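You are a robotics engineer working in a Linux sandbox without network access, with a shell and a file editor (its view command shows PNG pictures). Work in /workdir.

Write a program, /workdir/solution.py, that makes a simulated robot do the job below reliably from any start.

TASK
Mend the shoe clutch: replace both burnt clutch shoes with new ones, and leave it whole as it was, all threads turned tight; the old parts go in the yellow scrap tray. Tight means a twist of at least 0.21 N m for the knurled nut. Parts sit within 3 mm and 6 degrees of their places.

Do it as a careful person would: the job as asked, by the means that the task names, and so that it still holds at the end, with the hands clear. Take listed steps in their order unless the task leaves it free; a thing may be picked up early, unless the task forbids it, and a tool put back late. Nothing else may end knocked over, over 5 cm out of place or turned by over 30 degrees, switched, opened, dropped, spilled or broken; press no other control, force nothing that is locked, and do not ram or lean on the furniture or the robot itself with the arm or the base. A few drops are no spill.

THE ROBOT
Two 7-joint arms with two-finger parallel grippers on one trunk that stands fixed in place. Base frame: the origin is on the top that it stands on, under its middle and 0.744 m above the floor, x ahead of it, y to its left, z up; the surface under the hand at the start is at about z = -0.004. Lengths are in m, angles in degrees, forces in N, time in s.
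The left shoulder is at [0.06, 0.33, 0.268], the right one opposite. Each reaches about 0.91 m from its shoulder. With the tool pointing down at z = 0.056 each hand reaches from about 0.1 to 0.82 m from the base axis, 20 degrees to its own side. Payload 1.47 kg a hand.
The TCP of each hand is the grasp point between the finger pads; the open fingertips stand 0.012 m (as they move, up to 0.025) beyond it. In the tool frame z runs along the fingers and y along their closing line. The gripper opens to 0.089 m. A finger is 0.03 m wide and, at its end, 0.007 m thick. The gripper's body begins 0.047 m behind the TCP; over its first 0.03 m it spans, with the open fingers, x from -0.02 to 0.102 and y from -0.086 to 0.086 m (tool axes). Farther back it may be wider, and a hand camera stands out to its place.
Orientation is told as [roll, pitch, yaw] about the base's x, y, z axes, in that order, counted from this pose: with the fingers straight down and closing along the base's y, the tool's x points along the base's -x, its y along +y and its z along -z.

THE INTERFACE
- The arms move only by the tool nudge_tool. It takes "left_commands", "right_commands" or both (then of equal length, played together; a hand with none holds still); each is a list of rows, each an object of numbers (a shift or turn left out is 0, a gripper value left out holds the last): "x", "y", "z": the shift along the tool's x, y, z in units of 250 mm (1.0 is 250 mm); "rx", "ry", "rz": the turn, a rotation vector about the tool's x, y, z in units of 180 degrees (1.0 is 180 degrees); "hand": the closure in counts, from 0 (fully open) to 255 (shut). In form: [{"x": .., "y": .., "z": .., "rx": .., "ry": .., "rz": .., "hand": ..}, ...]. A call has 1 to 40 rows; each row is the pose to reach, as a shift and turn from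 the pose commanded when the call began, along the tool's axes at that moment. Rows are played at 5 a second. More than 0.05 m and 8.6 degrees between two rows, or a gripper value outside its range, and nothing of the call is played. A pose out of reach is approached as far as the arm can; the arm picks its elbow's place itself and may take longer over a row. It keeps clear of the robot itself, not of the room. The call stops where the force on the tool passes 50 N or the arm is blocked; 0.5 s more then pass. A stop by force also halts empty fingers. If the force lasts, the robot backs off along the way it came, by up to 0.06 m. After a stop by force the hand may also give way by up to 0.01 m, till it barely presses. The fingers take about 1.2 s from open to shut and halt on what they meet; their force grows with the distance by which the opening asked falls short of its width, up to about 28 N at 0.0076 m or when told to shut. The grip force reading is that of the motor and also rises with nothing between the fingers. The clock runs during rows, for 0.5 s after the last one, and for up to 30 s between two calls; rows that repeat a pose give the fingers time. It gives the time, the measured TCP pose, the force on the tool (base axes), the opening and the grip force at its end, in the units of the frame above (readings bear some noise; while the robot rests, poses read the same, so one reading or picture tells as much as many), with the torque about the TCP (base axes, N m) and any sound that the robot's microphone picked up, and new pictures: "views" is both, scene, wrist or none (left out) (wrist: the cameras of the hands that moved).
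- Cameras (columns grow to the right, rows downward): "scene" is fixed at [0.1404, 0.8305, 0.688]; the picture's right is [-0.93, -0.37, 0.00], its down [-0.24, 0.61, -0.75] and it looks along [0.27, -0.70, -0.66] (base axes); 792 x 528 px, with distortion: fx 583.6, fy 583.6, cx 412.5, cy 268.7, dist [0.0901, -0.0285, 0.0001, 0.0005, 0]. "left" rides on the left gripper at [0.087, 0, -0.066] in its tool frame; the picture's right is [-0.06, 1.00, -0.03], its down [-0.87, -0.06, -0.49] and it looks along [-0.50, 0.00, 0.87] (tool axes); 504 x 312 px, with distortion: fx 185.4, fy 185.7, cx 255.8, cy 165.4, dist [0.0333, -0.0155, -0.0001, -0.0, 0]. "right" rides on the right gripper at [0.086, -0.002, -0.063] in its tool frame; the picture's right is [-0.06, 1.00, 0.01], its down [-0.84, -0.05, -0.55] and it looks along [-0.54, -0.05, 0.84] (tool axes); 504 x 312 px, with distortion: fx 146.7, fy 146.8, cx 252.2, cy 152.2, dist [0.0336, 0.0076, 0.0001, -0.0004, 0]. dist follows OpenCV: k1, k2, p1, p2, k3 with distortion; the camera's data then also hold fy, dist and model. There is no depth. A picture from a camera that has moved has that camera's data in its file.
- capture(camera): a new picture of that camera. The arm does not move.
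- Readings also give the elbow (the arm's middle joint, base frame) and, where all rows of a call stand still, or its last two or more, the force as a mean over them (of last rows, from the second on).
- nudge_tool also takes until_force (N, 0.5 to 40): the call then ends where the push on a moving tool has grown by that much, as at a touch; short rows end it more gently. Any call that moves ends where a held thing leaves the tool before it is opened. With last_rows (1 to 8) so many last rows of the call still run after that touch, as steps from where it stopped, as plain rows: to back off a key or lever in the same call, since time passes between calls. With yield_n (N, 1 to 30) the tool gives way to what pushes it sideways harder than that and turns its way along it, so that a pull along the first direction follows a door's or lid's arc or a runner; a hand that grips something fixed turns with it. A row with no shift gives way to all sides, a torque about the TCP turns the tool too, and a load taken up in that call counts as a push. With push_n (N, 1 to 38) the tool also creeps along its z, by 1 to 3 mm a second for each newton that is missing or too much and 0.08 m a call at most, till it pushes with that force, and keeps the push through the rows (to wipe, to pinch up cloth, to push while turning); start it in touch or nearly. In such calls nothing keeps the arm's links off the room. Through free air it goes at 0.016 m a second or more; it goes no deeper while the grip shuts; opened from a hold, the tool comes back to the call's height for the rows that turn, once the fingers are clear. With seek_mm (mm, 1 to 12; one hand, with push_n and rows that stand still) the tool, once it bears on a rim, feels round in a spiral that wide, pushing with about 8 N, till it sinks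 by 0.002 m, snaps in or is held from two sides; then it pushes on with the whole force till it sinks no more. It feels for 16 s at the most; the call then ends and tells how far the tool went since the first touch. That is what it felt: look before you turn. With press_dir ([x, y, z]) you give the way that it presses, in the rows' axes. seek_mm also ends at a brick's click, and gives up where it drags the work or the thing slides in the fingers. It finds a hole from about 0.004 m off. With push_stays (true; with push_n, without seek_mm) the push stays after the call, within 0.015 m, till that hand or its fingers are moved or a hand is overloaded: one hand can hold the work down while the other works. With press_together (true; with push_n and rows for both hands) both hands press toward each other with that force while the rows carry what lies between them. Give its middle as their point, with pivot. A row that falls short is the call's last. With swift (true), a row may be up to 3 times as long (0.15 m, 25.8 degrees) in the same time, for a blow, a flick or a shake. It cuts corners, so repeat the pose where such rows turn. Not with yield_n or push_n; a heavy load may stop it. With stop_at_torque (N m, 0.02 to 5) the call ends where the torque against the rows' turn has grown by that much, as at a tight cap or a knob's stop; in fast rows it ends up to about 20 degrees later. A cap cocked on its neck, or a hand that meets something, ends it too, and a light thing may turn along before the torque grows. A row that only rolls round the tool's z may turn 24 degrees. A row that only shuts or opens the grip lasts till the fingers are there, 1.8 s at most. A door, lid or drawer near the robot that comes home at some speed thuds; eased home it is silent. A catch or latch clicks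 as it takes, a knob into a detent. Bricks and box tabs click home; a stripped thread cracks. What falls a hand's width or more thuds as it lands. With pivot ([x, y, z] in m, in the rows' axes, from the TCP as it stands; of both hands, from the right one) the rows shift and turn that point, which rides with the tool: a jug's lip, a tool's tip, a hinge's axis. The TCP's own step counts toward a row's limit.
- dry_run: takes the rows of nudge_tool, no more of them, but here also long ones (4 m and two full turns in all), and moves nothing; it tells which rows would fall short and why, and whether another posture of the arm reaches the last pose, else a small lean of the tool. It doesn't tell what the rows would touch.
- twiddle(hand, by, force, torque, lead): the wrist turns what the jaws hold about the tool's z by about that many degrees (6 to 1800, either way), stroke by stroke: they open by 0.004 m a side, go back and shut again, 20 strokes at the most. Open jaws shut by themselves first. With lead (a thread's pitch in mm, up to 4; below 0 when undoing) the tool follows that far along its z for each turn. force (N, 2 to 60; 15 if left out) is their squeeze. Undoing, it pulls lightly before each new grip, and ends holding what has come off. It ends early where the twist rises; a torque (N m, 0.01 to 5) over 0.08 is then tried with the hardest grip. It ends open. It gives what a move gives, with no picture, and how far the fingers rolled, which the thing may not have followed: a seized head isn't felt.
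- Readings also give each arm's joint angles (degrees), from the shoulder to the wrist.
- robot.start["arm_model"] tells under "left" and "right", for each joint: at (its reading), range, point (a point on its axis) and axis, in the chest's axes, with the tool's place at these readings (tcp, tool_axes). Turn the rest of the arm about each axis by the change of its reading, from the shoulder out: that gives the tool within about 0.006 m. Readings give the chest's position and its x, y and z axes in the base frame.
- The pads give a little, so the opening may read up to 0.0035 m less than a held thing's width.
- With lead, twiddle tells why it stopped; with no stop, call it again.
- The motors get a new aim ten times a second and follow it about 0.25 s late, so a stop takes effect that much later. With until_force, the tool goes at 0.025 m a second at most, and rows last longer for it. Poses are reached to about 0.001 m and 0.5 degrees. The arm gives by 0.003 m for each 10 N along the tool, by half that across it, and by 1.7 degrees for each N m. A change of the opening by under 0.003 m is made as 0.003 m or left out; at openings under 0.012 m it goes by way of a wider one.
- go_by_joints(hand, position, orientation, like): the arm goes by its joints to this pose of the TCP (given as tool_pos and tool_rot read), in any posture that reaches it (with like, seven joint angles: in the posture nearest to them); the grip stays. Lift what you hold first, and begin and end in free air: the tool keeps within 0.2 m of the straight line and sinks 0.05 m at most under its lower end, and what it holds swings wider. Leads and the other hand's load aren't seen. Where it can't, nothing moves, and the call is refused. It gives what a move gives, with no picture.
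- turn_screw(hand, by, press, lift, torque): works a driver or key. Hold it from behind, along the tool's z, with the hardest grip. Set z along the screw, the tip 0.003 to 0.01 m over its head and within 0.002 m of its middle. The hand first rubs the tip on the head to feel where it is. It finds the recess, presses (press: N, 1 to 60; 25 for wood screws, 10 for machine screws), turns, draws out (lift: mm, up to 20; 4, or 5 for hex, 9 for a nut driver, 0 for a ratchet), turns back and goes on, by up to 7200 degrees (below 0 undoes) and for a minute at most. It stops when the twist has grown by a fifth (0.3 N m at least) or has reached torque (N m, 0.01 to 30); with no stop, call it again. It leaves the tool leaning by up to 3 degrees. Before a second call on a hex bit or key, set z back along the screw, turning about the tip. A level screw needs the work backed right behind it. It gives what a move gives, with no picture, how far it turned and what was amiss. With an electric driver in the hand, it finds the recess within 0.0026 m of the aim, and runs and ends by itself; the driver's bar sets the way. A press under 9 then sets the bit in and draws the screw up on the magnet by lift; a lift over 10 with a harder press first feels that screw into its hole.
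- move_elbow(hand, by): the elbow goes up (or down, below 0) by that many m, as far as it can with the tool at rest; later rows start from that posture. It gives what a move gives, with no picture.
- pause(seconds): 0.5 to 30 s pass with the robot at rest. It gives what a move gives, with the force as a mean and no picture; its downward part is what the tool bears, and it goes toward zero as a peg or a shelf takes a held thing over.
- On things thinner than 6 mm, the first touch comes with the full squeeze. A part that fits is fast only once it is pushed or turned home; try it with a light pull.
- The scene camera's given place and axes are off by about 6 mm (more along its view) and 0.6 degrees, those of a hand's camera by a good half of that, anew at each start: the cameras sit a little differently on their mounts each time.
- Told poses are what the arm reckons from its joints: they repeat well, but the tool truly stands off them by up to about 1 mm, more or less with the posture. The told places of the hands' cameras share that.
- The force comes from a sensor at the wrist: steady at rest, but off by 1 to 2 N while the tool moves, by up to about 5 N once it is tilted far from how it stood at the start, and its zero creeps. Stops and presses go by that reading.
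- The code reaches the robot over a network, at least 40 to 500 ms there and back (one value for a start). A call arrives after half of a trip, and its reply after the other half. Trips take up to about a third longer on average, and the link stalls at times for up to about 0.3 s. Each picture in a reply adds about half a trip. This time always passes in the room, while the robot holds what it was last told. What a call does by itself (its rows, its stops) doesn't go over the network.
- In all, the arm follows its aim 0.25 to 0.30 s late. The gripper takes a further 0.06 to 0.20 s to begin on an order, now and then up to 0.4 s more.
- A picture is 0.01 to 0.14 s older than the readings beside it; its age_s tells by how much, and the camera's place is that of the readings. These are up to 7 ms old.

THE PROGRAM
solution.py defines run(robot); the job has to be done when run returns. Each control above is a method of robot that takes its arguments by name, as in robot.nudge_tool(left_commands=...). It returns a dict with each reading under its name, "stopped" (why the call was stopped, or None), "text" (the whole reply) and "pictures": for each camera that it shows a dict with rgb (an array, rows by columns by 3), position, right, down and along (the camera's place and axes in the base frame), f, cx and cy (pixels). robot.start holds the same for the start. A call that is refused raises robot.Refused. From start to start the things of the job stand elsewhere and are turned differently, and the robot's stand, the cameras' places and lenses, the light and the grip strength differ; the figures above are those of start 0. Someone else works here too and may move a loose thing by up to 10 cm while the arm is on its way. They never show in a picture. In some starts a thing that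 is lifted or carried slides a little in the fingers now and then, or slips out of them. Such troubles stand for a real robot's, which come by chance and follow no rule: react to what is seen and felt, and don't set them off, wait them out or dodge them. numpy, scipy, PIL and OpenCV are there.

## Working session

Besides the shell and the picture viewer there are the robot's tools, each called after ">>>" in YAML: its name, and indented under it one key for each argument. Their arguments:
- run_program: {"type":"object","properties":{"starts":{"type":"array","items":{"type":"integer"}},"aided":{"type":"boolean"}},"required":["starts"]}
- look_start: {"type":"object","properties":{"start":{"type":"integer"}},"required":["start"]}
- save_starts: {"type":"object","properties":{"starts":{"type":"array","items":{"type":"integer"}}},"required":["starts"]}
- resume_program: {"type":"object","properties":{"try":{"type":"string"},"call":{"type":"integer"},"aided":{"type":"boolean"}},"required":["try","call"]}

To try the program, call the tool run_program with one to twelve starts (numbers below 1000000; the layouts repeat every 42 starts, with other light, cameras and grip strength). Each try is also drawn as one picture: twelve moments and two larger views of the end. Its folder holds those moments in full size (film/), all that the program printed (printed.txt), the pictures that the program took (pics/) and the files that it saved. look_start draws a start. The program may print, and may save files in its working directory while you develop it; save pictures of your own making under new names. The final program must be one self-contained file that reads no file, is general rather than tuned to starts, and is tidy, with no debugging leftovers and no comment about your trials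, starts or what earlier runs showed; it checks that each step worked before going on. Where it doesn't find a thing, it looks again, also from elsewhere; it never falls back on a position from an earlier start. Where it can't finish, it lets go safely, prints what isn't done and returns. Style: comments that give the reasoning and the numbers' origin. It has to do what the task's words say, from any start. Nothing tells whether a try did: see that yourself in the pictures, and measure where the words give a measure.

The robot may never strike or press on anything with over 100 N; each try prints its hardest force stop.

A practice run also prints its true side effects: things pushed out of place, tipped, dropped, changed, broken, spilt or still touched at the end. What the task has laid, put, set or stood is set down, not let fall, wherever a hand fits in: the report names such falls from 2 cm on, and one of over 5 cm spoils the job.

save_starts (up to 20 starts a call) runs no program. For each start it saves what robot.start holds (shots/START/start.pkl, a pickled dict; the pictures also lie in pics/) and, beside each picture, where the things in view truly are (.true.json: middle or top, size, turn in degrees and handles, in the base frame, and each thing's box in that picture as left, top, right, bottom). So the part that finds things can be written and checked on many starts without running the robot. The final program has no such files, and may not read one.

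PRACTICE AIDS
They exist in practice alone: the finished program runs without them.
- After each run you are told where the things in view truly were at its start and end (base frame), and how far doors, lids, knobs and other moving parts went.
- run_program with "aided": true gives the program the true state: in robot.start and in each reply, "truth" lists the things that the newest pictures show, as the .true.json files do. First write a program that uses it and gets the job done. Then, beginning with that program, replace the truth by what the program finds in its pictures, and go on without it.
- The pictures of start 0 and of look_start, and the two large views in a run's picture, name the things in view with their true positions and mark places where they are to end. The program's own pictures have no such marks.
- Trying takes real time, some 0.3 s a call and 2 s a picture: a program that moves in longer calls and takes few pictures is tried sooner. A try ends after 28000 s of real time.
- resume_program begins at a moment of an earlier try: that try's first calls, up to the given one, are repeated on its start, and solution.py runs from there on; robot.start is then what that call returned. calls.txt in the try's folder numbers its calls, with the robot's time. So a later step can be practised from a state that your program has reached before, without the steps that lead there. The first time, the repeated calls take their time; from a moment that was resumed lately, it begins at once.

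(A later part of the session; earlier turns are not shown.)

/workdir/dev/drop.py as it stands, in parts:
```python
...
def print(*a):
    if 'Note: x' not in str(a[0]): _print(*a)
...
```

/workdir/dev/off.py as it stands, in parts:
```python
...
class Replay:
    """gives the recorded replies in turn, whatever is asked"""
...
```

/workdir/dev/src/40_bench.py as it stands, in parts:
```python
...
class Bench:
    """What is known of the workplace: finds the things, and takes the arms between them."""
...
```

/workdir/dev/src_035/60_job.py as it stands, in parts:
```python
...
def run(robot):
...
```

```bash
cd /workdir && cat dev/src/60_job.py; cat dev/e23.py
```

```text
# ---------------------------------------------------------------------------------- job

TIGHT = 0.21  # N m, as asked
CLOSE = 150   # the height from which the clutch is looked at closely


class Repair(Handler):
    """The steps of the job."""

    def __init__(self, robot):
        super().__init__(robot)
        self.plate = self.hub = self.old_shoes = None
        self.burnt = []
        self.seats = {}  # where each part that was taken off belongs, in the frame of the base

    def seat_of(self, thing):
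        return self.base.pose @ self.seats[thing]

    def note_seat(self, thing):
        self.seats[thing] = inv(self.base.pose) @ thing.pose

    def is_astray(self, shot, thing):
        """Whether a picture shows a part off its seat by more than the task allows."""
        seat = thing.pose = self.seat_of(thing)
        return self.track([shot], thing, fitted=True) and not alike(thing.pose, seat, 3, 5.5)

    def prepare(self):
        """Find everything, and make sure of the reach before anything is taken apart."""
        self.survey()
        shoe = self.spares[0]
        if not self.holds(shoe, self.tray_slots(shoe), self.ways(GRIPS[NEW_SHOE])):
            raise Trouble("the tray is out of reach")
        turner = self.plan_strokes(self.nut.pose, -1)[0].arm
        for arm in (turner.other, turner):
            self.shots += self.look_round(self.base.pose, CLOSE, [arm])
        self.measure_clutch()
        self.note_seat(self.nut)
        # What the drum hides takes up room all the same; how it is turned will show later.
        self.hub = self.add("hub", HUB, self.base.pose, seated=True)
        self.old_shoes = self.add("shoes", SHOE_RING, self.base.pose, seated=True)
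        self.plate = self.add("side plate", PLATE, raised(self.base.pose, PLATE_SEAT), seated=True)

    # The nut

    def plan_strokes(self, pose, way):
        """The hold from which the nut can be turned farthest that way, and that stroke.

        A stroke only rolls the last joint, so the arm stays put and the hand sweeps round.
        """
        plans, last = [], both_ways(150, 5)
        for arm in self.arms:
            for hold in self.holds(self.nut, [pose], [(arm, grip) for grip in GRIPS[NUT]])[:2]:
                rolls = (last - hold.postures[-1][6]) * arm.signs[6]
                tools = np.array([hold.grip.tool @ frame(yaw=roll) for roll in rolls])
                room = self.room(arm, hold.grip.opening, without=self.stack())
                free = np.min([room.around_hand(at @ tools)
                               for at in (pose, self.over(pose, hold.grip))], axis=(0, 2))
                for i, j in itertools.permutations(range(len(last)), 2):
                    stroke, air = way * (rolls[j] - rolls[i]), free[min(i, j):max(i, j) + 1].min()
                    if 30 < stroke < 176 and air > 3:
                        cost = hold.cost - stroke + 0.1 * abs(last[i] + last[j])
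                        cost += 4 * max(12 - air, 0)
                        plans.append((cost, arm, hold.grip._replace(tool=tools[i]), way * stroke))
        for _, arm, grip, stroke in sorted(plans, key=lambda plan: plan[0]):
            hold = self.hold(arm, grip, self.nut, pose)
            if hold:
                return hold, stroke
        raise Trouble("no hand has room to turn the nut")

    def grip_nut(self, way):
        for _ in range(3):
            hold, stroke = self.plan_strokes(self.nut.pose, way)
            if self.reach(hold, self.nut):
                return hold, stroke
        raise Trouble("the nut cannot be gripped")

    def regrip_nut(self, hold, turned):
        """Let go, roll back to the stroke's start, and grip the nut at its new height."""
        arm, height = hold.arm, (self.nut.pose - self.seat_of(self.nut))[2, 3]
        rise = np.clip(-PITCH * turned / 360, -height, THREAD - height)  # the pads may have slipped
        self.nut.pose = raised(self.nut.pose, rise)
        arm.jaws(hold.grip.opening)
        arm.roll(-turned, (self.nut.pose @ hold.grip.tool - arm.aim)[2, 3])
        arm.tare()
        if not self.shut(hold):
            raise Trouble("the jaws have missed the nut")
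        arm.give_way()

    def undo_nut(self):
        """Turn the nut back under a light pull, which lets off when the thread does."""
        hold, stroke = self.grip_nut(-1)
        arm = hold.arm
        for _ in range(int(12 * 360 / -stroke)):  # the nut is only 10 pitches high
            arm.roll(stroke, 2 - PITCH * stroke / 360)  # 2 mm make a pull of 6 N
            if arm.free_force[2] - arm.force[2] < 2.5 and not arm.feel(raised(arm.aim, 6), TOUCH):
                break
            self.regrip_nut(hold, stroke)
        else:
            raise Trouble("the nut does not come off")
        if not self.deliver(hold, self.nut, lambda: self.free_spots(self.nut)):
            self.move(self.nut, lambda: self.free_spots(self.nut))

    def run_nut_down(self, hold, stroke):
        """Turn the nut on under a light push till it stops; tells whether that is on its seat."""
        arm, left = hold.arm, THREAD / PITCH * 360
        for _ in range(int(2 * left / stroke)):
            before = heading(arm.tool)
            arm.roll(stroke, -1 - PITCH * stroke / 360, step=22 if left > stroke + 270 else 6,
                     stop_at_torque=0.1)
            stopped, turned = arm.stopped, wrap(before - heading(arm.tool) - 90) + 90
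            left -= turned
            self.regrip_nut(hold, turned)
            if stopped:
                return left < 540  # where the thread catches varies by up to a turn
        raise Trouble("the nut does not catch its thread")

    def do_up_nut(self):
        def thread_start():
            return [self.seat_of(self.nut) @ frame(z=THREAD, yaw=yaw) for yaw in range(0, 360, 30)]

        for retry in range(3):
            if retry:  # the nut has jammed on its way or dragged the drum round: start both anew
                self.undo_nut()
                self.put_back(self.drum)
            self.move(self.nut, thread_start)
            hold, stroke = self.grip_nut(1)
            down = self.run_nut_down(hold, stroke)
            twist = down and self.tighten(hold, stroke)
            self.let_go(hold)
            if down and not self.is_astray(self.look(hold.arm), self.drum):
                break
        else:
            raise Trouble("the nut and the drum do not go into their places")
        if twist < TIGHT + 0.03:  # twice the reading's noise
            raise Trouble(f"the nut took only {twist:.2f} N m")
        print(f"The nut took {twist:.2f} N m.")

    def tighten(self, hold, stroke):
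        """Turn on in small steps, reading the twist at rest; tells the greatest one.

        The pads slip at 0.1 to 0.4 N m, by how they meet the knurl, so it takes a good bite.
        """
        arm, steps, twist = hold.arm, int(min(stroke, 60) / 3), 0
        for _ in range(4):
            for _ in range(steps):
                arm.roll(3, 0)
                twist = max(twist, arm.twist - arm.free_twist)
                if twist > 1.6 * TIGHT:
                    break
            if twist > 1.3 * TIGHT:
                break
            self.regrip_nut(hold, 3 * steps)
        return twist

    # The stack

    def park(self, thing):
        self.note_seat(thing)
        self.move(thing, lambda: self.free_spots(thing))

    def put_back(self, thing):
        self.move(thing, lambda: [self.seat_of(thing)])

    def find_plate(self):
        """The plate's three holes also tell how the hub's pins stand."""
        shots = self.look_round(self.base.pose, CLOSE)
        others = self.besides(self.plate, self.hub)
        pose = sweep(shots, PLATE, self.plate.pose, others, [0], [0], range(0, 120, 2))
        score, pose = rank(shots, PLATE, [pose], others)[0]
        if score < SURE:
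            raise Trouble("the side plate is not to be seen")
        self.hub.pose = frame(*self.base.pose[:3, 3], heading(pose))
        self.plate.pose = raised(self.hub.pose, PLATE_SEAT)
        self.realign(shots)

    def find_burnt_shoes(self):
        """The burnt shoes are the two that look much darker than the third."""
        shots = self.look_round(self.base.pose, CLOSE)
        self.things.remove(self.old_shoes)
        poses = [self.hub.pose @ frame(*polar(SHOE_MIDDLE, slot, HUB_TOP), slot) for slot in SLOTS]
        top = np.vstack([arc(radius, 20, -25, 18, (-SHOE_MIDDLE, 0, 0)) for radius in (34, 42)])

        def brightness(pose):
            colours = [shot.colour(apply(pose, top[:, :3]), self.things) for shot in shots]
            return np.mean([colour for colour in colours if colour is not None])

        poses.sort(key=brightness)
        if not brightness(poses[2]) - brightness(poses[1]) > 0.2:
            raise Trouble("there is no telling which shoes are burnt")
        self.burnt = [self.add("burnt shoe", BURNT_SHOE, pose, seated=True) for pose in poses[:2]]
        self.add("good shoe", NEW_SHOE, poses[2], seated=True)
        self.realign(shots)
        for shoe in self.burnt:
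            self.note_seat(shoe)

    def tray_slots(self, shoe):
        """Two shoes lie side by side along the tray, where the open fingers clear its rim.

        Close to a shoulder the hand has to lean, so there a shoe is set down on its edge.
        """
        slots = [self.tray.pose @ frame(0, y, TRAY_FLOOR + ON_EDGE * abs(lean), yaw, lean)
                 for y in (24, -24) for yaw in (90, -90) for lean in (0, 8, -8)]
        return [slot for slot in slots if all(
            other is shoe or other.distance(apply(slot, shoe.shape.edges[:, :3])).min() > 2
            for other in self.burnt)]

    def scrap_burnt_shoes(self):
        for shoe in itertools.filterfalse(self.in_tray, self.burnt):
            try:
                self.move(shoe, functools.partial(self.tray_slots, shoe))
            except Trouble:
                if not self.in_tray(shoe):  # one that has slid out of the fingers' reach may stay
                    raise

    def fit_new_shoes(self):
        def empty_seats():
            seats = [self.seat_of(old) for old in self.burnt]
            other = next(spare for spare in self.spares if spare is not shoe)
            return [seat for seat in seats if apart(seat, other.pose) > 20]

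        for shoe in self.spares:
            self.move(shoe, empty_seats)

    def check_tray(self):
        """Look once more at the burnt shoes, since someone else works here too."""
        for shot in self.look_round(self.tray.pose, 200):
            self.take_stock(shot)
        self.scrap_burnt_shoes()

    def clear_hands(self):
        """Set down on the spot whatever is still held, and draw the hands up from the work."""
        for arm in self.arms:
            if arm.held:
                drop, arm.held = arm.held.pose[2, 3] - self.level + 4, None
                arm.feel(raised(arm.aim, -drop), TOUCH, slow=10)
            arm.jaws(arm.gap + 10)
            arm.rise(self.level + 180, 2 * TOUCH)

    def steps(self):
        return [("find the parts", self.prepare),
                ("undo the nut", self.undo_nut),
                ("take off the drum", lambda: self.park(self.drum)),
                ("find the side plate", self.find_plate),
                ("take off the side plate", lambda: self.park(self.plate)),
                ("find the burnt shoes", self.find_burnt_shoes),
                ("lay the burnt shoes in the tray", self.scrap_burnt_shoes),
                ("fit the new shoes", self.fit_new_shoes),
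                ("put back the side plate", lambda: self.put_back(self.plate)),
                ("put back the drum", lambda: self.put_back(self.drum)),
                ("tighten the nut", self.do_up_nut),
                ("check the tray", self.check_tray)]


def run(robot):
    repair = Repair(robot)
    steps = repair.steps()
    try:
        while steps:
            steps[0][1]()
            del steps[0]
        print("The clutch is mended.")
    except Exception as trouble:  # whatever has gone wrong, the hands must still let go safely
        print(f"Stopped: {trouble}. Not done: {', '.join(name for name, _ in steps)}.")
    repair.clear_hands()
from off import *
import off
class Stop(BaseException): pass
tr=Bench.track
def track(s,shots,thing,fitted=False):
    if fitted and thing is s.plate: raise Stop(shots[0])
    return tr(s,shots,thing,fitted)
Bench.track=track
R=Replay('036_start1064'); b=Repair(R)
try:
    for n,f in b.steps(): f()
except Stop as e: own=e.args[0]
Bench.track=tr
def load(i,side='right'):
    f='/workdir/runs/035_start1064/pics/%d_%s.'%(i,side); p=json.load(open(f+'json')); p['rgb']=cv2.imread(f+'png')[...,::-1].copy(); p.setdefault('f',p.get('fx'))
    arm=own.arm; keep=arm.tool; arm.tool=told_camera(p)@inv(own.told)@own.hand.pose; s=Shot(p,[arm.hand()],arm); arm.tool=keep; return s
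seat=b.plate.pose; o=b.besides(b.plate)
if __name__=='__main__':
    ims=[]
    for s in (own,load(287),load(293)):
        e,_=s.edges(PLATE,seat,o); print('scan',s.agreement(e,[raised(seat,z) for z in range(0,13,2)],1.2))
        for dx,dy in ((0,0),(1,0),(-1,0),(0,1),(0,-1),(1,1),(-1,-1)):
            p=b.plate.pose=frame(dx,dy)@seat; r=b.track([s],b.plate,True); print(' ',dx,dy,r,difference(seat,b.plate.pose)[[0,1,2,5]],round(evidence([s],PLATE,b.plate.pose,o),2),'sweep',(sweep([s],PLATE,p,o,[0],range(0,13,2),[0])-p)[2,3])
        print(' rank',[(round(float(v),2),round(float((q-seat)[2,3]),1)) for v,q in rank([s],PLATE,[raised(seat,z) for z in range(0,13,2)],o,spread=LEVEL)])
```

```bash
cd /workdir && cat dev/src/20_vision.py; cat dev/src/00_head.py
```

```text
# ------------------------------------------------------------------------------- vision

def told_camera(picture):
    """The camera's pose as its picture tells it: x to the right, y down, z along the view."""
    pose = frame(*np.asarray(picture["position"]) * 1000)
    axes = np.array([picture["right"], picture["down"], picture["along"]]).T
    pose[:3, :3] = Rotation.from_matrix(axes).as_matrix()
    return pose


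def sample(image, pixels, how=cv2.INTER_LINEAR):
    """The image's values at a two-dimensional array of pixel places; 0 outside."""
    return cv2.remap(image, pixels.astype(np.float32), None, how)


def edge_field(image, floor):
    """Each pixel's edge as (cos, sin) of twice its normal's angle, 0 where the image is flat.

    Twice the angle makes light-to-dark and dark-to-light alike, and all steps well over the
    floor count alike, so a match depends on neither the light nor the background.
    """
    dx, dy = cv2.Scharr(image, -1, 1, 0) / 32, cv2.Scharr(image, -1, 0, 1) / 32
    xx, yy, xy = (dx * dx).sum(2), (dy * dy).sum(2), (dx * dy).sum(2)
    return np.dstack([xx - yy, 2 * xy]) / (xx + yy + np.float32(floor ** 2))[..., None]


def doubled(normals):
    x, y = normals[..., 0], normals[..., 1]
    return np.stack([x * x - y * y, 2 * x * y], -1)


class Shot:
    """A picture with its camera, and the parts of the robot that stood in its view."""

    def __init__(self, picture, robot_parts, arm=None):
        self.data, self.told, self.robot_parts = picture, told_camera(picture), robot_parts
        self.arm, self.hand = arm, arm and arm.hand()
        self.image = cv2.GaussianBlur(np.asarray(picture["rgb"], np.float32), (0, 0), 0.6)
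        # Most of a picture is flat, so its lower slopes tell its grain.
        slopes = norm(cv2.Scharr(self.image, -1, 1, 0) / 32, axis=2)
        self.grain = max(0.8, float(np.percentile(slopes[self.image.max(2) < 250], 40)))
        self.mask = np.ones(self.image.shape[:2], np.float32)  # 0 where edges do not count

    @property
    def camera(self):
        return self.told @ self.arm.camera_error if self.arm else self.told

    def field(self):
        return edge_field(self.image, 2.5 * self.grain)

    def blind_to(self, things):
        """The same picture without the parts among these things, lest one pass for another."""
        blind, known = copy.copy(self), np.zeros_like(self.field)
        for thing in (thing for thing in things if thing.shape in PARTS):
            pixels, normals = self.trace(self.edges(thing.shape, thing.pose, things)[0], thing.pose)
            for (u, v), direction in zip(pixels, doubled(normals)):
                cv2.circle(known, (round(u), round(v)), 2, direction.tolist(), cv2.FILLED)
        blind.mask = np.float32((unit(self.field) * known).sum(2) < 0.3)  # crossing edges stay
        blind.field = self.field * blind.mask[..., None]
        return blind

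    def project(self, points):
        """Pixel places of points; those far out of view land far outside the picture."""
        x, y, z = np.moveaxis(apply(inv(self.camera), points), -1, 0)
        z = np.maximum(z, np.hypot(x, y) / 2.4 + 1e-6)  # the lens model holds no farther out
        x, y = x / z, y / z
        k1, k2, p1, p2, k3 = self.data.get("dist", np.zeros(5))
        r = x * x + y * y
        limit = np.minimum(r, 1.6 * (self.image.shape[1] / 2 / self.data["f"]) ** 2)
        gain = 1 + limit * (k1 + limit * (k2 + limit * k3))
        u = x * gain + 2 * p1 * x * y + p2 * (r + 2 * x * x)
        v = y * gain + 2 * p2 * x * y + p1 * (r + 2 * y * y)
        fx, fy = self.data["f"], self.data.get("fy", self.data["f"])
        return np.stack([fx * u + self.data["cx"], fy * v + self.data["cy"]], -1)

    def sees(self, points, things, but=None):
        """Which points are in the picture and hidden by neither the things nor the robot."""
        pixels = self.project(points)
        seen = ((pixels > 3) & (pixels < np.array(self.image.shape[1::-1]) - 4)).all(1)
        for thing in [*things, *(part for part in self.robot_parts if part.shape is not but)]:
            if seen.any():
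                seen[seen] = ~thing.shape.hides(thing.pose, points[seen], self.camera[:3, 3])
        return seen

    def edges(self, shape, pose, others):
        """The edges of a shape that show, and their share of those that face the camera."""
        eye = (inv(pose) @ self.camera)[:3, 3]
        edges = np.vstack([shape.edges] + [rod.flanks(eye) for rod in shape.rods])
        end_on = np.abs((unit(eye - edges[:, :3]) * edges[:, 3:]).sum(1)) > 0.93
        edges = edges[~end_on & ~shape.hides(np.eye(4), edges[:, :3], eye)]
        seen = self.sees(apply(pose, edges[:, :3]), others, but=shape)
        return edges[seen], seen.sum() / max(len(seen), 1)

    def trace(self, edges, pose):
        """Pixel places and normals of edges, at one pose or at a stack of poses."""
        pixels = self.project(apply(pose, edges[:, :3]))
        along = unit(self.project(apply(pose, edges[:, :3] + 0.1 * edges[:, 3:])) - pixels)
        return pixels, np.stack([along[..., 1], -along[..., 0]], -1)

    def agreement(self, edges, poses, blur=0.0):
        """How well edges lie on the picture's at each pose: near 0 by chance, at most 1."""
        if len(edges) < 8:
            return np.zeros(len(poses))
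        field = cv2.GaussianBlur(self.field, (0, 0), blur) if blur else self.field
        pixels, normals = self.trace(edges, np.asarray(poses))
        return (sample(field, pixels) * doubled(normals)).sum(2).mean(1)

    def match(self, edges, pose, width):
        """For each edge point the picture's edge nearby: its place, its normal and a weight."""
        pixels, normals = self.trace(edges, pose)
        offsets = np.arange(-width - 1, width + 1.01, 0.25)
        across = pixels[:, None] + offsets[:, None] * normals[:, None]
        along = (normals[:, ::-1] * [-1, 1])[:, None]
        profile = sum(sample(self.image, across + a * along, cv2.INTER_CUBIC)
                      for a in (-0.8, 0, 0.8)) / 3
        slope, offsets = norm(profile[:, 4:] - profile[:, :-4], axis=2), offsets[3:-3]
        before, here, after = slope[:, :-2], slope[:, 1:-1], slope[:, 2:]
        peaks = np.where((here >= before) & (here > after), here, 0)
        best = (np.sqrt(peaks) * np.exp(-0.5 * (offsets / width) ** 2)).argmax(1)
        at = np.arange(len(best)), best
        bend = np.minimum(before[at] - 2 * here[at] + after[at], -1e-6)
        offset = offsets[best] + np.clip(0.125 * (before[at] - after[at]) / bend, -0.2, 0.2)
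        weight = np.sqrt(np.clip((peaks[at] / self.grain - 1.8) / 8, 0, 1))
        return pixels + offset[:, None] * normals, normals, weight

    def colour(self, points, things=()):
        """The middle colour of those points that show, as logarithms, or None."""
        points = points[self.sees(points, things)]
        if len(points) < 3:
            return None
        return np.log(np.median(sample(self.image, self.project(points)[None])[0], axis=0) + 4)


# A shape as one picture shows it: place gives its pose from some unknowns; others may hide it.
View = namedtuple("View", "shot shape place others")


def scan(views, *values):
    """Of all combinations of values for the unknowns, the one that suits the pictures best."""
    guesses = np.array(list(itertools.product(*values)), float)
    score = np.zeros(len(guesses))
    for shot, shape, place, others in views:
        edges, share = shot.edges(shape, place(np.zeros(len(values))), others)
        score += share * shot.agreement(edges, [place(guess) for guess in guesses], blur=1.2)
    return guesses[score.argmax()] * score.any()


def sweep(shots, shape, pose, others, shifts, lifts, yaws):
    """The pose on a grid round a rough guess that suits the pictures best."""
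    views = [View(shot, shape, lambda values: pose @ frame(*values), others) for shot in shots]
    return pose @ frame(*scan(views, shifts, shifts, lifts, yaws))


def fit(views, spread, widths=(4, 2.5, 1.5), first=0):
    """Find the unknowns that lay the shapes' edges on the pictures' edges.

    spread tells how far each unknown may lie from 0. The search for edges begins at the first
    guess and narrows through the widths (pixels), and stray edges count less and less.
    """
    spread = np.asarray(spread, float)
    unknowns = first + np.zeros(len(spread))
    for width in widths:
        matches = []
        for shot, shape, place, others in views:
            edges, _ = shot.edges(shape, place(unknowns), others)
            if len(edges):
                matches.append((shot, place, edges[:, :3],
                                *shot.match(edges, place(unknowns), width)))
        if not matches:
            break

        def misses(values):
            return np.concatenate([
                weight * ((shot.project(apply(place(values), points)) - found) * normals).sum(1)
                for shot, place, points, found, normals, weight in matches])

        miss = misses(unknowns)
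        slopes = np.stack([(misses(unknowns + 0.01 * one) - miss) / 0.01
                           for one in np.eye(len(spread))], 1)
        step = np.zeros(len(spread))
        for scale in width * np.array([1, 0.6, 0.4, 0.3, 0.25, 0.25]):
            trust = 1 / (1 + ((miss + slopes @ step) / scale) ** 2)
            step = np.linalg.solve(slopes.T @ (slopes * trust[:, None]) + np.diag(spread ** -2),
                                   -slopes.T @ (trust * miss) - unknowns / spread ** 2)
        unknowns = unknowns + step
    return unknowns


# How far a first guess may be off: shifts and turns.
LYING = (6, 6, 0.3, 0.02, 0.02, 8)
ROCKING = (6, 6, 0.3, 8, 8, 8)
LEVEL = (6, 6, 6, 0.02, 0.02, 8)
LEANING = (6, 6, 8, 14, 14, 8)
GRIPPED = (1, 0.3, 1.5, 0.5, 3, 3)  # in the tool's axes: the pads allow little across them
BOLTED = (1.5, 1.5, 0.3, 0.02, 0.02, 0.7)
CAMERA_SPREAD = (3.5, 3.5, 4, 0.35, 0.35, 0.35)


def refine(shots, shape, pose, others, spread=LYING, widths=(4, 2.5, 1.5)):
    """The pose near a first guess at which a shape fits the pictures best."""
    place = functools.partial(nudged, pose)
    return place(fit([View(shot, shape, place, others) for shot in shots], spread, widths))


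def tumble(shots, shape, pose, others):
    """The same for a shape that leans any way: from a rough pose, random guesses close in."""
    middle, scatter = np.zeros(6), np.diag(LEANING) ** 2
    for blur in (3, 2.5, 2, 1.5, 1.2, 1):
        guesses, score = CHANCE.multivariate_normal(middle, scatter, 400), 0
        for shot in shots:
            edges, share = shot.edges(shape, nudged(pose, middle), others)
            score = score + share * shot.agreement(edges[::2], nudged(pose, guesses), blur)
        best = guesses[np.argsort(-score)[:25]]
        middle, scatter = best.mean(0), 1.3 * np.cov(best.T)
    return nudged(pose, middle)


def evidence(shots, shape, pose, others):
    """How surely the pictures show a shape at a pose; less so where most of it is hidden."""
    score = seen = 0
    for shot in shots:
        edges, share = shot.edges(shape, pose, others)
        score, seen = score + share ** 2 * shot.agreement(edges, [pose])[0], seen + share ** 2
    return score / max(seen, 0.45 * np.sqrt(len(shots)))


def search(shots, shape, pose, others, reach, cell, count):
    """The likeliest poses of a shape that is shifted by up to reach from a pose, and turned.

    Each picture is redrawn as a map at the heights of the shape's upper level edges. There
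    those edges have their true form wherever the shape lies, so one correlation for each yaw
    tries all places.
    """
    centre = pose[:3, 3]
    xs, ys = (middle + np.arange(-reach - shape.radius, reach + shape.radius, cell)
              for middle in centre[:2])
    grid = np.stack([*np.meshgrid(xs, ys), np.full((len(ys), len(xs)), centre[2])], -1)
    upper = np.hstack([part @ pose[:3, :3].T for part in np.hsplit(shape.edges, 2)])
    upper = upper[(upper[:, 2] > upper[:, 2].min(initial=0) + 2) & (np.abs(upper[:, 5]) < 0.7)]
    # Each direction counts alike, or any long seam would pass for a long thing.
    upper[:, 3:] /= np.sqrt(((upper[:, 3:] @ upper[:, 3:].T) ** 4).sum(1, keepdims=True))
    layers = []
    for storey in np.unique(upper[:, 2] // 7):
        edges = upper[upper[:, 2] // 7 == storey]
        level = edges[:, 2].mean()
        field, views = np.zeros(grid.shape[:2] + (2,), np.float32), np.float32(1)
        coarse = grid[2::5, 2::5] + [0, 0, level]
        for shot in shots:
            pixels = shot.project(grid + [0, 0, level])
            shown = shot.sees(coarse.reshape(-1, 3), others).reshape(coarse.shape[:2])
            inside = cv2.resize(np.float32(shown), grid.shape[1::-1])
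            inside *= sample(np.ones_like(shot.mask), pixels)
            scale = norm(np.gradient(pixels, axis=0), axis=2)[inside > 0]  # pixels to a cell
            if scale.size:
                scale = float(np.median(scale))
                image = sample(cv2.GaussianBlur(shot.image, (0, 0), 0.4 * scale), pixels)
                inside = cv2.erode(inside, np.ones((5, 5)))[..., None]
                counts = inside * sample(shot.mask, pixels)[..., None]
                field += edge_field(image, 3 * shot.grain * scale) * counts
                views = views + inside
        layers.append((cv2.GaussianBlur(field / np.sqrt(views), (0, 0), 0.8), edges))
    half = int(norm(upper[:, :2], axis=1).max() / cell) + 2
    best, best_yaw = np.full(grid.shape[:2], -np.inf, np.float32), np.zeros(grid.shape[:2])
    for yaw in np.arange(0, shape.period, np.degrees(1.5 * cell / shape.radius)):
        score = 0
        for field, edges in layers:
            cells = np.round(edges[:, :3] @ turn(2, yaw).T / cell).astype(int) + half
            pattern = np.zeros((2 * half + 1, 2 * half + 1, 2), np.float32)
            np.add.at(pattern, (cells[:, 1], cells[:, 0]),
                      doubled(edges[:, 3:] @ turn(2, yaw + 90).T))
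            score = score + sum(
                cv2.filter2D(field[..., i], -1, pattern[..., i], borderType=cv2.BORDER_CONSTANT)
                for i in (0, 1))
        best_yaw[score > best] = yaw
        best = np.maximum(best, score)
    rows, columns = np.nonzero(best >= cv2.dilate(best, np.ones((7, 7))))
    order = np.argsort(-best[rows, columns])[:count]
    return [nudged(pose, [*grid[r, c] - centre, 0, 0, best_yaw[r, c]])
            for r, c in zip(rows[order], columns[order])]


def rank(shots, shape, guesses, others, **how):
    """The guesses refined, as (evidence, pose), the surest first."""
    poses = [refine(shots, shape, guess, others, **how) for guess in guesses]
    return sorted(((evidence(shots, shape, pose, others), pose) for pose in poses),
                  key=lambda pair: -pair[0])
"""Mend the shoe clutch: swap its two burnt shoes for new ones and build it up again.

The clutch is a stack on an upright shaft, in the order of the leaflet: three shoes on
pins, a side plate, a drum and a knurled nut. The robot takes the stack apart, lays the
burnt shoes in the scrap tray, fits the new ones and puts everything back. Each move is
done by the arm that has more room for it.

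Every thing is found by matching a model of its edges to the pictures. Every way of an
arm is checked against these models before it is taken, and the last stretch toward any
contact is felt. A part is looked for afresh before each grip, and measured in the fingers
before it is fitted, since things may be moved and may slide.

Lengths are in mm, angles in degrees, forces in N; poses are 4 x 4 matrices.
"""
import copy
import functools
import itertools
from collections import namedtuple

import cv2
import numpy as np
from numpy.linalg import inv, norm
from scipy.sparse.csgraph import dijkstra
from scipy.spatial.distance import cdist
from scipy.spatial.transform import Rotation

CHANCE = np.random.default_rng(0)


class Trouble(Exception):
    """A step that did not work, even after looking and trying again."""


class Slip(Trouble):
    """The jaws have lost what they held."""


# ----------------------------------------------------------------------------- geometry

DOWN = np.diag([-1.0, 1.0, -1.0, 1.0])  # the tool's axes at roll = pitch = yaw = 0


def wrap(angle, period=360):
    return (angle + period / 2) % period - period / 2


def turn(axis, angle):
    """Rotation matrices about axis 0, 1 or 2, for one angle or an array of them."""
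    angle = np.radians(angle)
    i, j = (axis + 1) % 3, (axis + 2) % 3
    matrix = np.zeros(np.shape(angle) + (3, 3))
    matrix[..., axis, axis] = 1
    matrix[..., i, i] = matrix[..., j, j] = np.cos(angle)
    matrix[..., j, i] = np.sin(angle)
    matrix[..., i, j] = -np.sin(angle)
    return matrix


def frame(x=0.0, y=0.0, z=0.0, yaw=0.0, pitch=0.0, roll=0.0):
    pose = np.eye(4)
    pose[:3, :3] = turn(2, yaw) @ turn(1, pitch) @ turn(0, roll)
    pose[:3, 3] = x, y, z
    return pose


def change(six):
    """The pose given by a shift and a rotation vector."""
    pose = frame(*six[:3])
    pose[:3, :3] = cv2.Rodrigues(np.radians(np.asarray(six[3:], float)))[0]
    return pose


def nudged(pose, six):
    """A pose shifted, and turned about its own origin, along the base's axes; or many such."""
    six = np.asarray(six, float)
    poses = np.tile(pose, six.shape[:-1] + (1, 1))
    poses[..., :3, :3] = Rotation.from_rotvec(six[..., 3:], degrees=True).as_matrix() @ pose[:3, :3]
    poses[..., :3, 3] += six[..., :3]
    return poses


def difference(a, b):
    """Shift and rotation vector that lead from pose a to pose b, in a's axes."""
    step = inv(a) @ b
    return np.r_[step[:3, 3], Rotation.from_matrix(step[:3, :3]).as_rotvec(degrees=True)]


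def apply(pose, points):
    """Carry points (n x 3) along with a pose, or with each of a stack of poses."""
    return points @ np.swapaxes(pose[..., :3, :3], -1, -2) + pose[..., None, :3, 3]


def raised(pose, height):
    return frame(z=height) @ pose


def heading(pose):
    return np.degrees(np.arctan2(pose[1, 0], pose[0, 0]))


def tilt(pose):
    return np.degrees(np.arccos(np.clip(pose[2, 2], -1, 1)))


def levelled(pose):
    return frame(*pose[:3, 3], heading(pose))


def apart(a, b):
    """Level distance between two poses."""
    return norm(a[:2, 3] - b[:2, 3])


def alike(a, b, distance, angle):
    six = difference(a, b)
    return norm(six[:3]) < distance and norm(six[3:]) < angle


def polar(radius, angle, z=0.0):
    return np.array([radius * np.cos(np.radians(angle)), radius * np.sin(np.radians(angle)), z])


def both_ways(limit, step):
    return np.arange(-limit, limit + step / 2, step)


def unit(vectors):
    return vectors / np.maximum(norm(vectors, axis=-1, keepdims=True), 1e-9)
```

```bash
cd /workdir/dev && cat off.py; for f in e13.py e14.py e15.py; do echo "--- $f"; cat $f; done; ls -la /tmp/seat_* 2>/dev/null | head -50; ls ../runs | tr '\n' ' '
```

```text
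"""offline helpers: load the source parts, logs and pictures"""
import glob, json, pickle, os, sys, cv2, numpy as np
np.set_printoptions(precision=2, suppress=True, linewidth=170)
for _p in sorted(glob.glob('/workdir/dev/src/*.py')): exec(compile(open(_p).read(), _p, 'exec'))
def T(t): return frame(t['centre'][0]*1000, t['centre'][1]*1000, t['foot_top_z'][0]*1000, t['yaw'])
class Fake:
    class Refused(Exception): pass
    def __init__(s, start): s.start = start
def start_of(n): return pickle.load(open(f'/workdir/shots/{n}/start.pkl', 'rb'))
def truth_of(n):
    out = {}
    for f in glob.glob(f'/workdir/shots/{n}/pics/*.true.json'):
        j = json.load(open(f)); j = j if isinstance(j, list) else j.get('things', j)
        for t in j:
            if 'centre' in t: out[(t['name'], round(t['centre'][0], 2), round(t['centre'][1], 2))] = t
    return list(out.values())
def load_run(d):
    """log with the pictures put back"""
    L = pickle.load(open(f'{d}/log.pkl', 'rb'))
    files = {c: sorted(glob.glob(f'{d}/pics/*_{c}.png'), key=lambda f: int(os.path.basename(f).split('_')[0])) for c in ('left', 'right', 'scene')}
    for name, kw, r in L:
        if isinstance(r, dict):
            for c, p in r['pictures'].items():
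                f = files[c].pop(0); p['rgb'] = cv2.imread(f)[..., ::-1].copy(); p['file'] = f
    return L
def draw(shot, items, scale=2, box=None, hide=True):
    im = cv2.resize(np.ascontiguousarray(np.asarray(shot.data['rgb'])[..., ::-1]), None, fx=scale, fy=scale, interpolation=cv2.INTER_CUBIC)
    for shape, pose, col, *o in items:
        e = shot.edges(shape, pose, o[0] if o else [])[0] if hide else shape.edges
        for u, v in shot.project(apply(pose, e[:, :3])):
            if abs(u) < 3000 and abs(v) < 3000: cv2.circle(im, (int(((u+.5)*scale-.5)*16), int(((v+.5)*scale-.5)*16)), 12, col, -1, cv2.LINE_AA, 4)
    if box is not None:
        x0, y0, x1, y1 = [int(b*scale) for b in box]
        im = cv2.warpAffine(im, np.float32([[1, 0, -x0], [0, 1, -y0]]), (x1-x0, y1-y0))
    return im
def sheet(ims, cols, out='/workdir/dev/s1.png', labels=None):
    h = max(i.shape[0] for i in ims); w = max(i.shape[1] for i in ims); rows = -(-len(ims)//cols)
    S = np.zeros((rows*h, cols*w, 3), np.uint8)
    for k, i in enumerate(ims):
        S[k//cols*h:k//cols*h+i.shape[0], k % cols*w:k % cols*w+i.shape[1]] = i
        if labels: cv2.putText(S, str(labels[k]), (k % cols*w+3, k//cols*h+14), 0, 0.5, (0, 255, 255), 1)
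    cv2.imwrite(out, S)
def ray(shot, u, v):
    d = shot.data; K = np.array([[d['f'], 0, d['cx']], [0, d.get('fy', d['f']), d['cy']], [0, 0, 1.]])
    x, y = cv2.undistortPoints(np.array([[[u, v]]], float), K, np.array(d.get('dist', np.zeros(5)), float))[0, 0]
    return shot.camera[:3, 3], unit(shot.camera[:3, :3] @ [x, y, 1])
def ground(shot, u, v, z):
    o, r = ray(shot, u, v); return o + r*(z-o[2])/r[2]
def run_shots(d):
    """arms, [(call index, camera name, Shot)], truths of a recorded run"""
    L = load_run(d); F = Fake(L[0][2]); arms = {s: Arm(F, s) for s in ('left', 'right')}
    out, tr = [], {}
    for i, (n, kw, r) in enumerate(L):
        if not isinstance(r, dict): continue
        for a in arms.values():
            if a.side+'_tool_pos' in r: a.read(r)
        for c, p in r['pictures'].items():
            parts = [MAST] + [x for a in arms.values() for x in (a.column, a.limbs(a.joints, a.side != c), a.hand())]
            out.append((i, c, Shot(p, parts, arms.get(c))))
        for t in r.get('truth') or []:
            if 'centre' in t: tr[(t['name'], round(t['centre'][0], 2), round(t['centre'][1], 2))] = t
    return arms, out, list(tr.values())
class Replay:
    """gives the recorded replies in turn, whatever is asked"""
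    class Refused(Exception): pass
    class End(Exception): pass
    def __init__(s, d): s.L = load_run(d if d.startswith('/') else '/workdir/runs/'+d); s.start = s.L[0][2]; s.i = 0
    def truths(s):
        tr = {}
        for _, _, r in s.L:
            for t in (isinstance(r, dict) and r.get('truth') or []):
                if 'centre' in t: tr[(t['name'], round(t['centre'][0], 2), round(t['centre'][1], 2))] = t
        return list(tr.values())
    def __getattr__(s, name):
        def call(**kw):
            s.i += 1
            if s.i >= len(s.L) or s.L[s.i][0] != name: raise s.End(f'{s.i} {name}')
            if isinstance(s.L[s.i][2], str): raise s.Refused(s.L[s.i][2])
            return s.L[s.i][2]
        return call
--- e13.py
"""replay runs and keep the pictures taken after each seating -> /tmp/seat_RUN.pkl"""
from off import *
import off
SH={v:k for k,v in list(vars(off).items()) if isinstance(v,Shape)}
def slim(x): return dict(x.data), x.arm.camera_error, [(p.name, p.pose, (p.shape.centres, p.shape.radii) if isinstance(p.shape, Balls) else None) for p in x.robot_parts], x.arm.gap
def keep(s,kind,shots,thing): OUT.append((kind,R.i,[slim(x) for x in shots],[(t.name,SH[t.shape],t.pose,t.seated,t is thing) for t in s.things if t.shape in SH],s.level,R.L[R.i][2].get('truth')))
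tr=Bench.track
def track(s,shots,thing):
    if sys._getframe(1).f_code.co_name=='put' and s.at_clutch(thing.pose): keep(s,'put',shots,thing)
    return tr(s,shots,thing)
Bench.track=track
lr=Bench.look_round
def look_round(s,pose,*a):
    r=lr(s,pose,*a)
    if sys._getframe(1).f_code.co_name=='check_work' and pose is s.base.pose:
        for t in (s.drum,s.nut): t.pose=s.seat_of(t)
        for t in (s.drum,s.nut): keep(s,'end',r,t)
    return r
Bench.look_round=look_round
for d in sys.argv[1:]:
    off.CHANCE=np.random.default_rng(0); OUT=[]; R=Replay(d)
    try: off.run(R)
    except R.End as e: print('end',e)
    print(d,R.i,len(R.L),len(OUT)); pickle.dump(OUT,open(f'/tmp/seat_{d}.pkl','wb'))
--- e14.py
from dd import *
import off
def cases():
    for f in sorted(glob.glob('/tmp/seat_*.pkl')):
        for kind,i,shots,known,level,truth in pickle.load(open(f,'rb')):
            b=Repair.__new__(Repair); b.things=[]; b.level=level; b.arms=[]
            for nm,s,p,se,me in known:
                t=b.add(nm,getattr(off,s),p,seated=se)
                if me: T_=t
                if nm=='base': b.base=t
            yield f[-8:-4],kind,i,b,T_,[unslim(x) for x in shots]
if __name__=='__main__':
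  rows=[]
  for r,kind,i,b,t,shots in cases():
    on=inv(b.base.pose)@t.pose; t.seated=False; b.realign(shots); seat=b.base.pose@on; o=b.besides(t); res=[]
    for sp in (0.02,0.15,6):
      for low in (0,6):
        s0=raised(seat,-low)
        g=sweep(shots,t.shape,s0,o,[0],range(0,13,2),[0]); sc,p=rank(shots,t.shape,[g],o,spread=(sp,sp,6,.02,.02,8),widths=(2.5,1.5))[0]
        res+=[(p-s0)[2,3]]
    rows.append((t.name,kind,r,i,np.array(res).round(1),round(float(sc),2),round(float(evidence(shots,t.shape,seat,o)),2)))
  for k in sorted(set(x[:2] for x in rows)):
    print(k)
    bad=lambda x:x[2]=='1029' and x[3]>700
    A=np.array([[*x[4],*x[5:]] for x in rows if x[:2]==k and not bad(x)]); print(A.min(0),A.max(0),sep='\n')
    for x in [x for x in rows if x[:2]==k and bad(x)][:3]: print('   ',x[2:])
--- e15.py
from e14 import *
rows=[]
for r,kind,i,b,t,shots in cases():
    seat=t.pose; ok=b.track(shots,t,True); d=difference(seat,t.pose); rows.append((t.name,kind,r,i,ok,round(norm(d[:3]),1),round(norm(d[3:]),1)))
for x in rows:
    if not x[4] or x[5]>1.3 or x[6]>1.5: print(x)
-rw-r--r-- 1 agent agent 3342652 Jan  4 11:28 /tmp/seat_032_start1025.pkl
-rw-r--r-- 1 agent agent 3342721 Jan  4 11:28 /tmp/seat_032_start1026.pkl
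-rw-r--r-- 1 agent agent 3342549 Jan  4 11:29 /tmp/seat_032_start1027.pkl
-rw-r--r-- 1 agent agent 3343115 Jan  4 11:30 /tmp/seat_032_start1028.pkl
-rw-r--r-- 1 agent agent 7644290 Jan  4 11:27 /tmp/seat_032_start1029.pkl
-rw-r--r-- 1 agent agent 3343655 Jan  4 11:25 /tmp/seat_032_start1030.pkl
-rw-r--r-- 1 agent agent 3342004 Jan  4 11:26 /tmp/seat_032_start1031.pkl
-rw-r--r-- 1 agent agent 1913131 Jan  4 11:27 /tmp/seat_032_start1032.pkl
-rw-r--r-- 1 agent agent 3342133 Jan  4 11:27 /tmp/seat_032_start1033.pkl
-rw-r--r-- 1 agent agent 3343116 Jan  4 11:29 /tmp/seat_032_start1034.pkl
-rw-r--r-- 1 agent agent 3342569 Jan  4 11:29 /tmp/seat_032_start1035.pkl
002_start1 005_start0 006_start0 007_start0 008_start0 009_start0 010_start0 011_start33 012_start30 013_start1 013_start13 013_start23 013_start28 013_start4 013_start9 017_start0 017_start13 017_start23 017_start3 017_start30 017_start33 018_start33 019_start10 019_start13 019_start23 019_start3 019_start30 019_start33 020_start33 021_start1 022_start1 023_start1 024_start0 024_start2 024_start3 024_start5 024_start6 024_start7 025_start10 025_start11 025_start12 025_start13 025_start14 025_start15 025_start16 025_start17 025_start18 025_start19 025_start4 025_start9 026_start1 026_start14 026_start18 026_start20 026_start21 026_start28 026_start29 026_start3 026_start34 026_start36 026_start5 026_start7 027_start1 027_start14 027_start24 027_start25 027_start26 027_start27 027_start3 027_start31 027_start32 027_start35 027_start37 027_start7 028_start10 028_start11 028_start19 028_start22 028_start26 028_start30 028_start33 028_start38 028_start39 028_start4 028_start6 028_start8 029_start11 029_start19 029_start26 029_start27 029_start30 029_start31 029_start33 029_start37 029_start4 029_start40 029_start41 029_start8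 030_start1008 030_start1009 030_start1010 030_start1011 030_start1013 030_start1015 030_start1017 030_start1020 030_start1021 030_start1022 030_start1023 030_start1024 031_start0 031_start1 031_start12 031_start2 031_start3 031_start5 031_start7 031_start9 032_start1025 032_start1026 032_start1027 032_start1028 032_start1029 032_start1030 032_start1031 032_start1032 032_start1033 032_start1034 032_start1035 033_start1037 033_start1038 033_start1039 033_start1040 033_start1041 033_start1042 033_start1043 033_start1044 033_start1045 033_start1046 033_start1047 033_start1048 034_start1039 034_start1049 034_start1050 034_start1051 034_start1052 034_start1053 034_start1054 034_start1055 034_start1056 034_start1057 034_start1058 034_start1059 035_start1060 035_start1061 035_start1062 035_start1063 035_start1064 035_start1065 035_start1066 035_start1067 035_start1068 035_start1069 035_start1070 035_start1071 036_start1064 
```

```bash
cd /workdir/dev && cat dd.py | head -30; cat > e24.py <<'E'
"""replay runs (034+) and keep the pictures of each fitted check -> /tmp/seat_RUN.pkl"""
from off import *
import off
SH={v:k for k,v in list(vars(off).items()) if isinstance(v,Shape)}
def slim(x): return dict(x.data), x.arm.camera_error, [(p.name, p.pose, (p.shape.centres, p.shape.radii) if isinstance(p.shape, Balls) else None) for p in x.robot_parts], x.arm.gap
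def keep(s,kind,shots,thing): OUT.append((kind,R.i,[slim(x) for x in shots],[(t.name,SH[t.shape],t.pose,t.seated,t is thing) for t in s.things if t.shape in SH],s.level,R.L[R.i][2].get('truth')))
tr=Bench.track
def track(s,shots,thing,fitted=False):
    if fitted: keep(s,'put',shots,thing)
    return tr(s,shots,thing,fitted)
Bench.track=track
if __name__=='__main__':
  for d in sys.argv[1:]:
    off.CHANCE=np.random.default_rng(0); OUT=[]; R=Replay(d)
    try: off.run(R)
    except R.End as e: print('end',e)
    print(d,R.i,len(R.L),len(OUT)); pickle.dump(OUT,open(f'/tmp/seat_{d}.pkl','wb'))
E
export OMP_NUM_THREADS=1; (cd ../runs; ls -d 034_* 036_*) | xargs -P2 -n1 timeout 500 python3 e24.py 2>&1 | grep -v "^The \|^Note"
```

```text
"""the recorded searches as an offline set"""
from off import *
def unslim(x):
    d,ce,parts,gap=x
    P=[]
    for n,p,b in parts:
        if b is not None: P.append(Thing(n,Balls(np.c_[b[0],b[1]])))
        elif n=='mast': P.append(MAST)
        elif n=='hand': P.append(Thing(n,hand_shape(gap),p))
        else: P.append(Thing(n,Shape([Solid(-15,323,COLUMN),Solid(-15,3,half=(88,66),at=frame(x=-15))]),p))
    cam=told_camera(d); h=min([p for p in P if p.name=='hand'],key=lambda p:norm(p.pose[:3,3]-cam[:3,3]))
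    arm=type('A',(),dict(camera_error=ce,hand=staticmethod(lambda:h)))
    return Shot(d,P,arm)
def mid(t):
    e=t.shape.edges[:,:3]; return apply(t.pose,np.array([[0,0,e[:,2].max()/2]]))[0]
def case(f):
    D=pickle.load(open(f,'rb')); b=Repair.__new__(Repair); b.things=[]; b.level=D['level']; b.sought=[]; b.failed=[]; b.arms=[]; b.clutter=None
    for nm,s,p,se,me in D['known']:
        t=b.add(nm,globals()[s],p,seated=se)
        if me: T_=t
        if nm in('base','tray','hub'): setattr(b,nm,t)
    tr={}
    for t in D['truth']:
        if 'centre' in t: tr[(t['name'],round(t['centre'][0],2),round(t['centre'][1],2))]=t
    D['tr']=list(tr.values()); D['shots']=[unslim(x) for x in D['rounds'][0][0]]; D['more']=[unslim(x) for x in D['extra']]; D['args']=D['rounds'][0][1]
    key=T_.name.split()[-1]
    same=[t for t in D['tr'] if key in t['name'] and ('burnt' in t['name'])==('burnt' in T_.name)]
    D['loose']=[t for t in same if all(norm(np.array(t['centre'])*1000-mid(o))>17 for o in b.besides(T_) if o.shape is T_.shape or (o.shape in SHOES and T_.shape in SHOES))]
    D['id']=f.split('/')[-2].replace('_start','s')[1:]+'.'+f[-6:-4]
    return b,T_,D
034_start1049 321 322 6
034_start1039 396 397 6
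034_start1050 377 378 6
034_start1051 330 331 6
034_start1053 345 346 6
034_start1052 429 430 6
034_start1055 343 344 6
034_start1054 417 418 6
034_start1057 343 344 6
034_start1056 383 384 6
034_start1059 371 372 6
034_start1058 436 437 6
036_start1064 391 392 6
```

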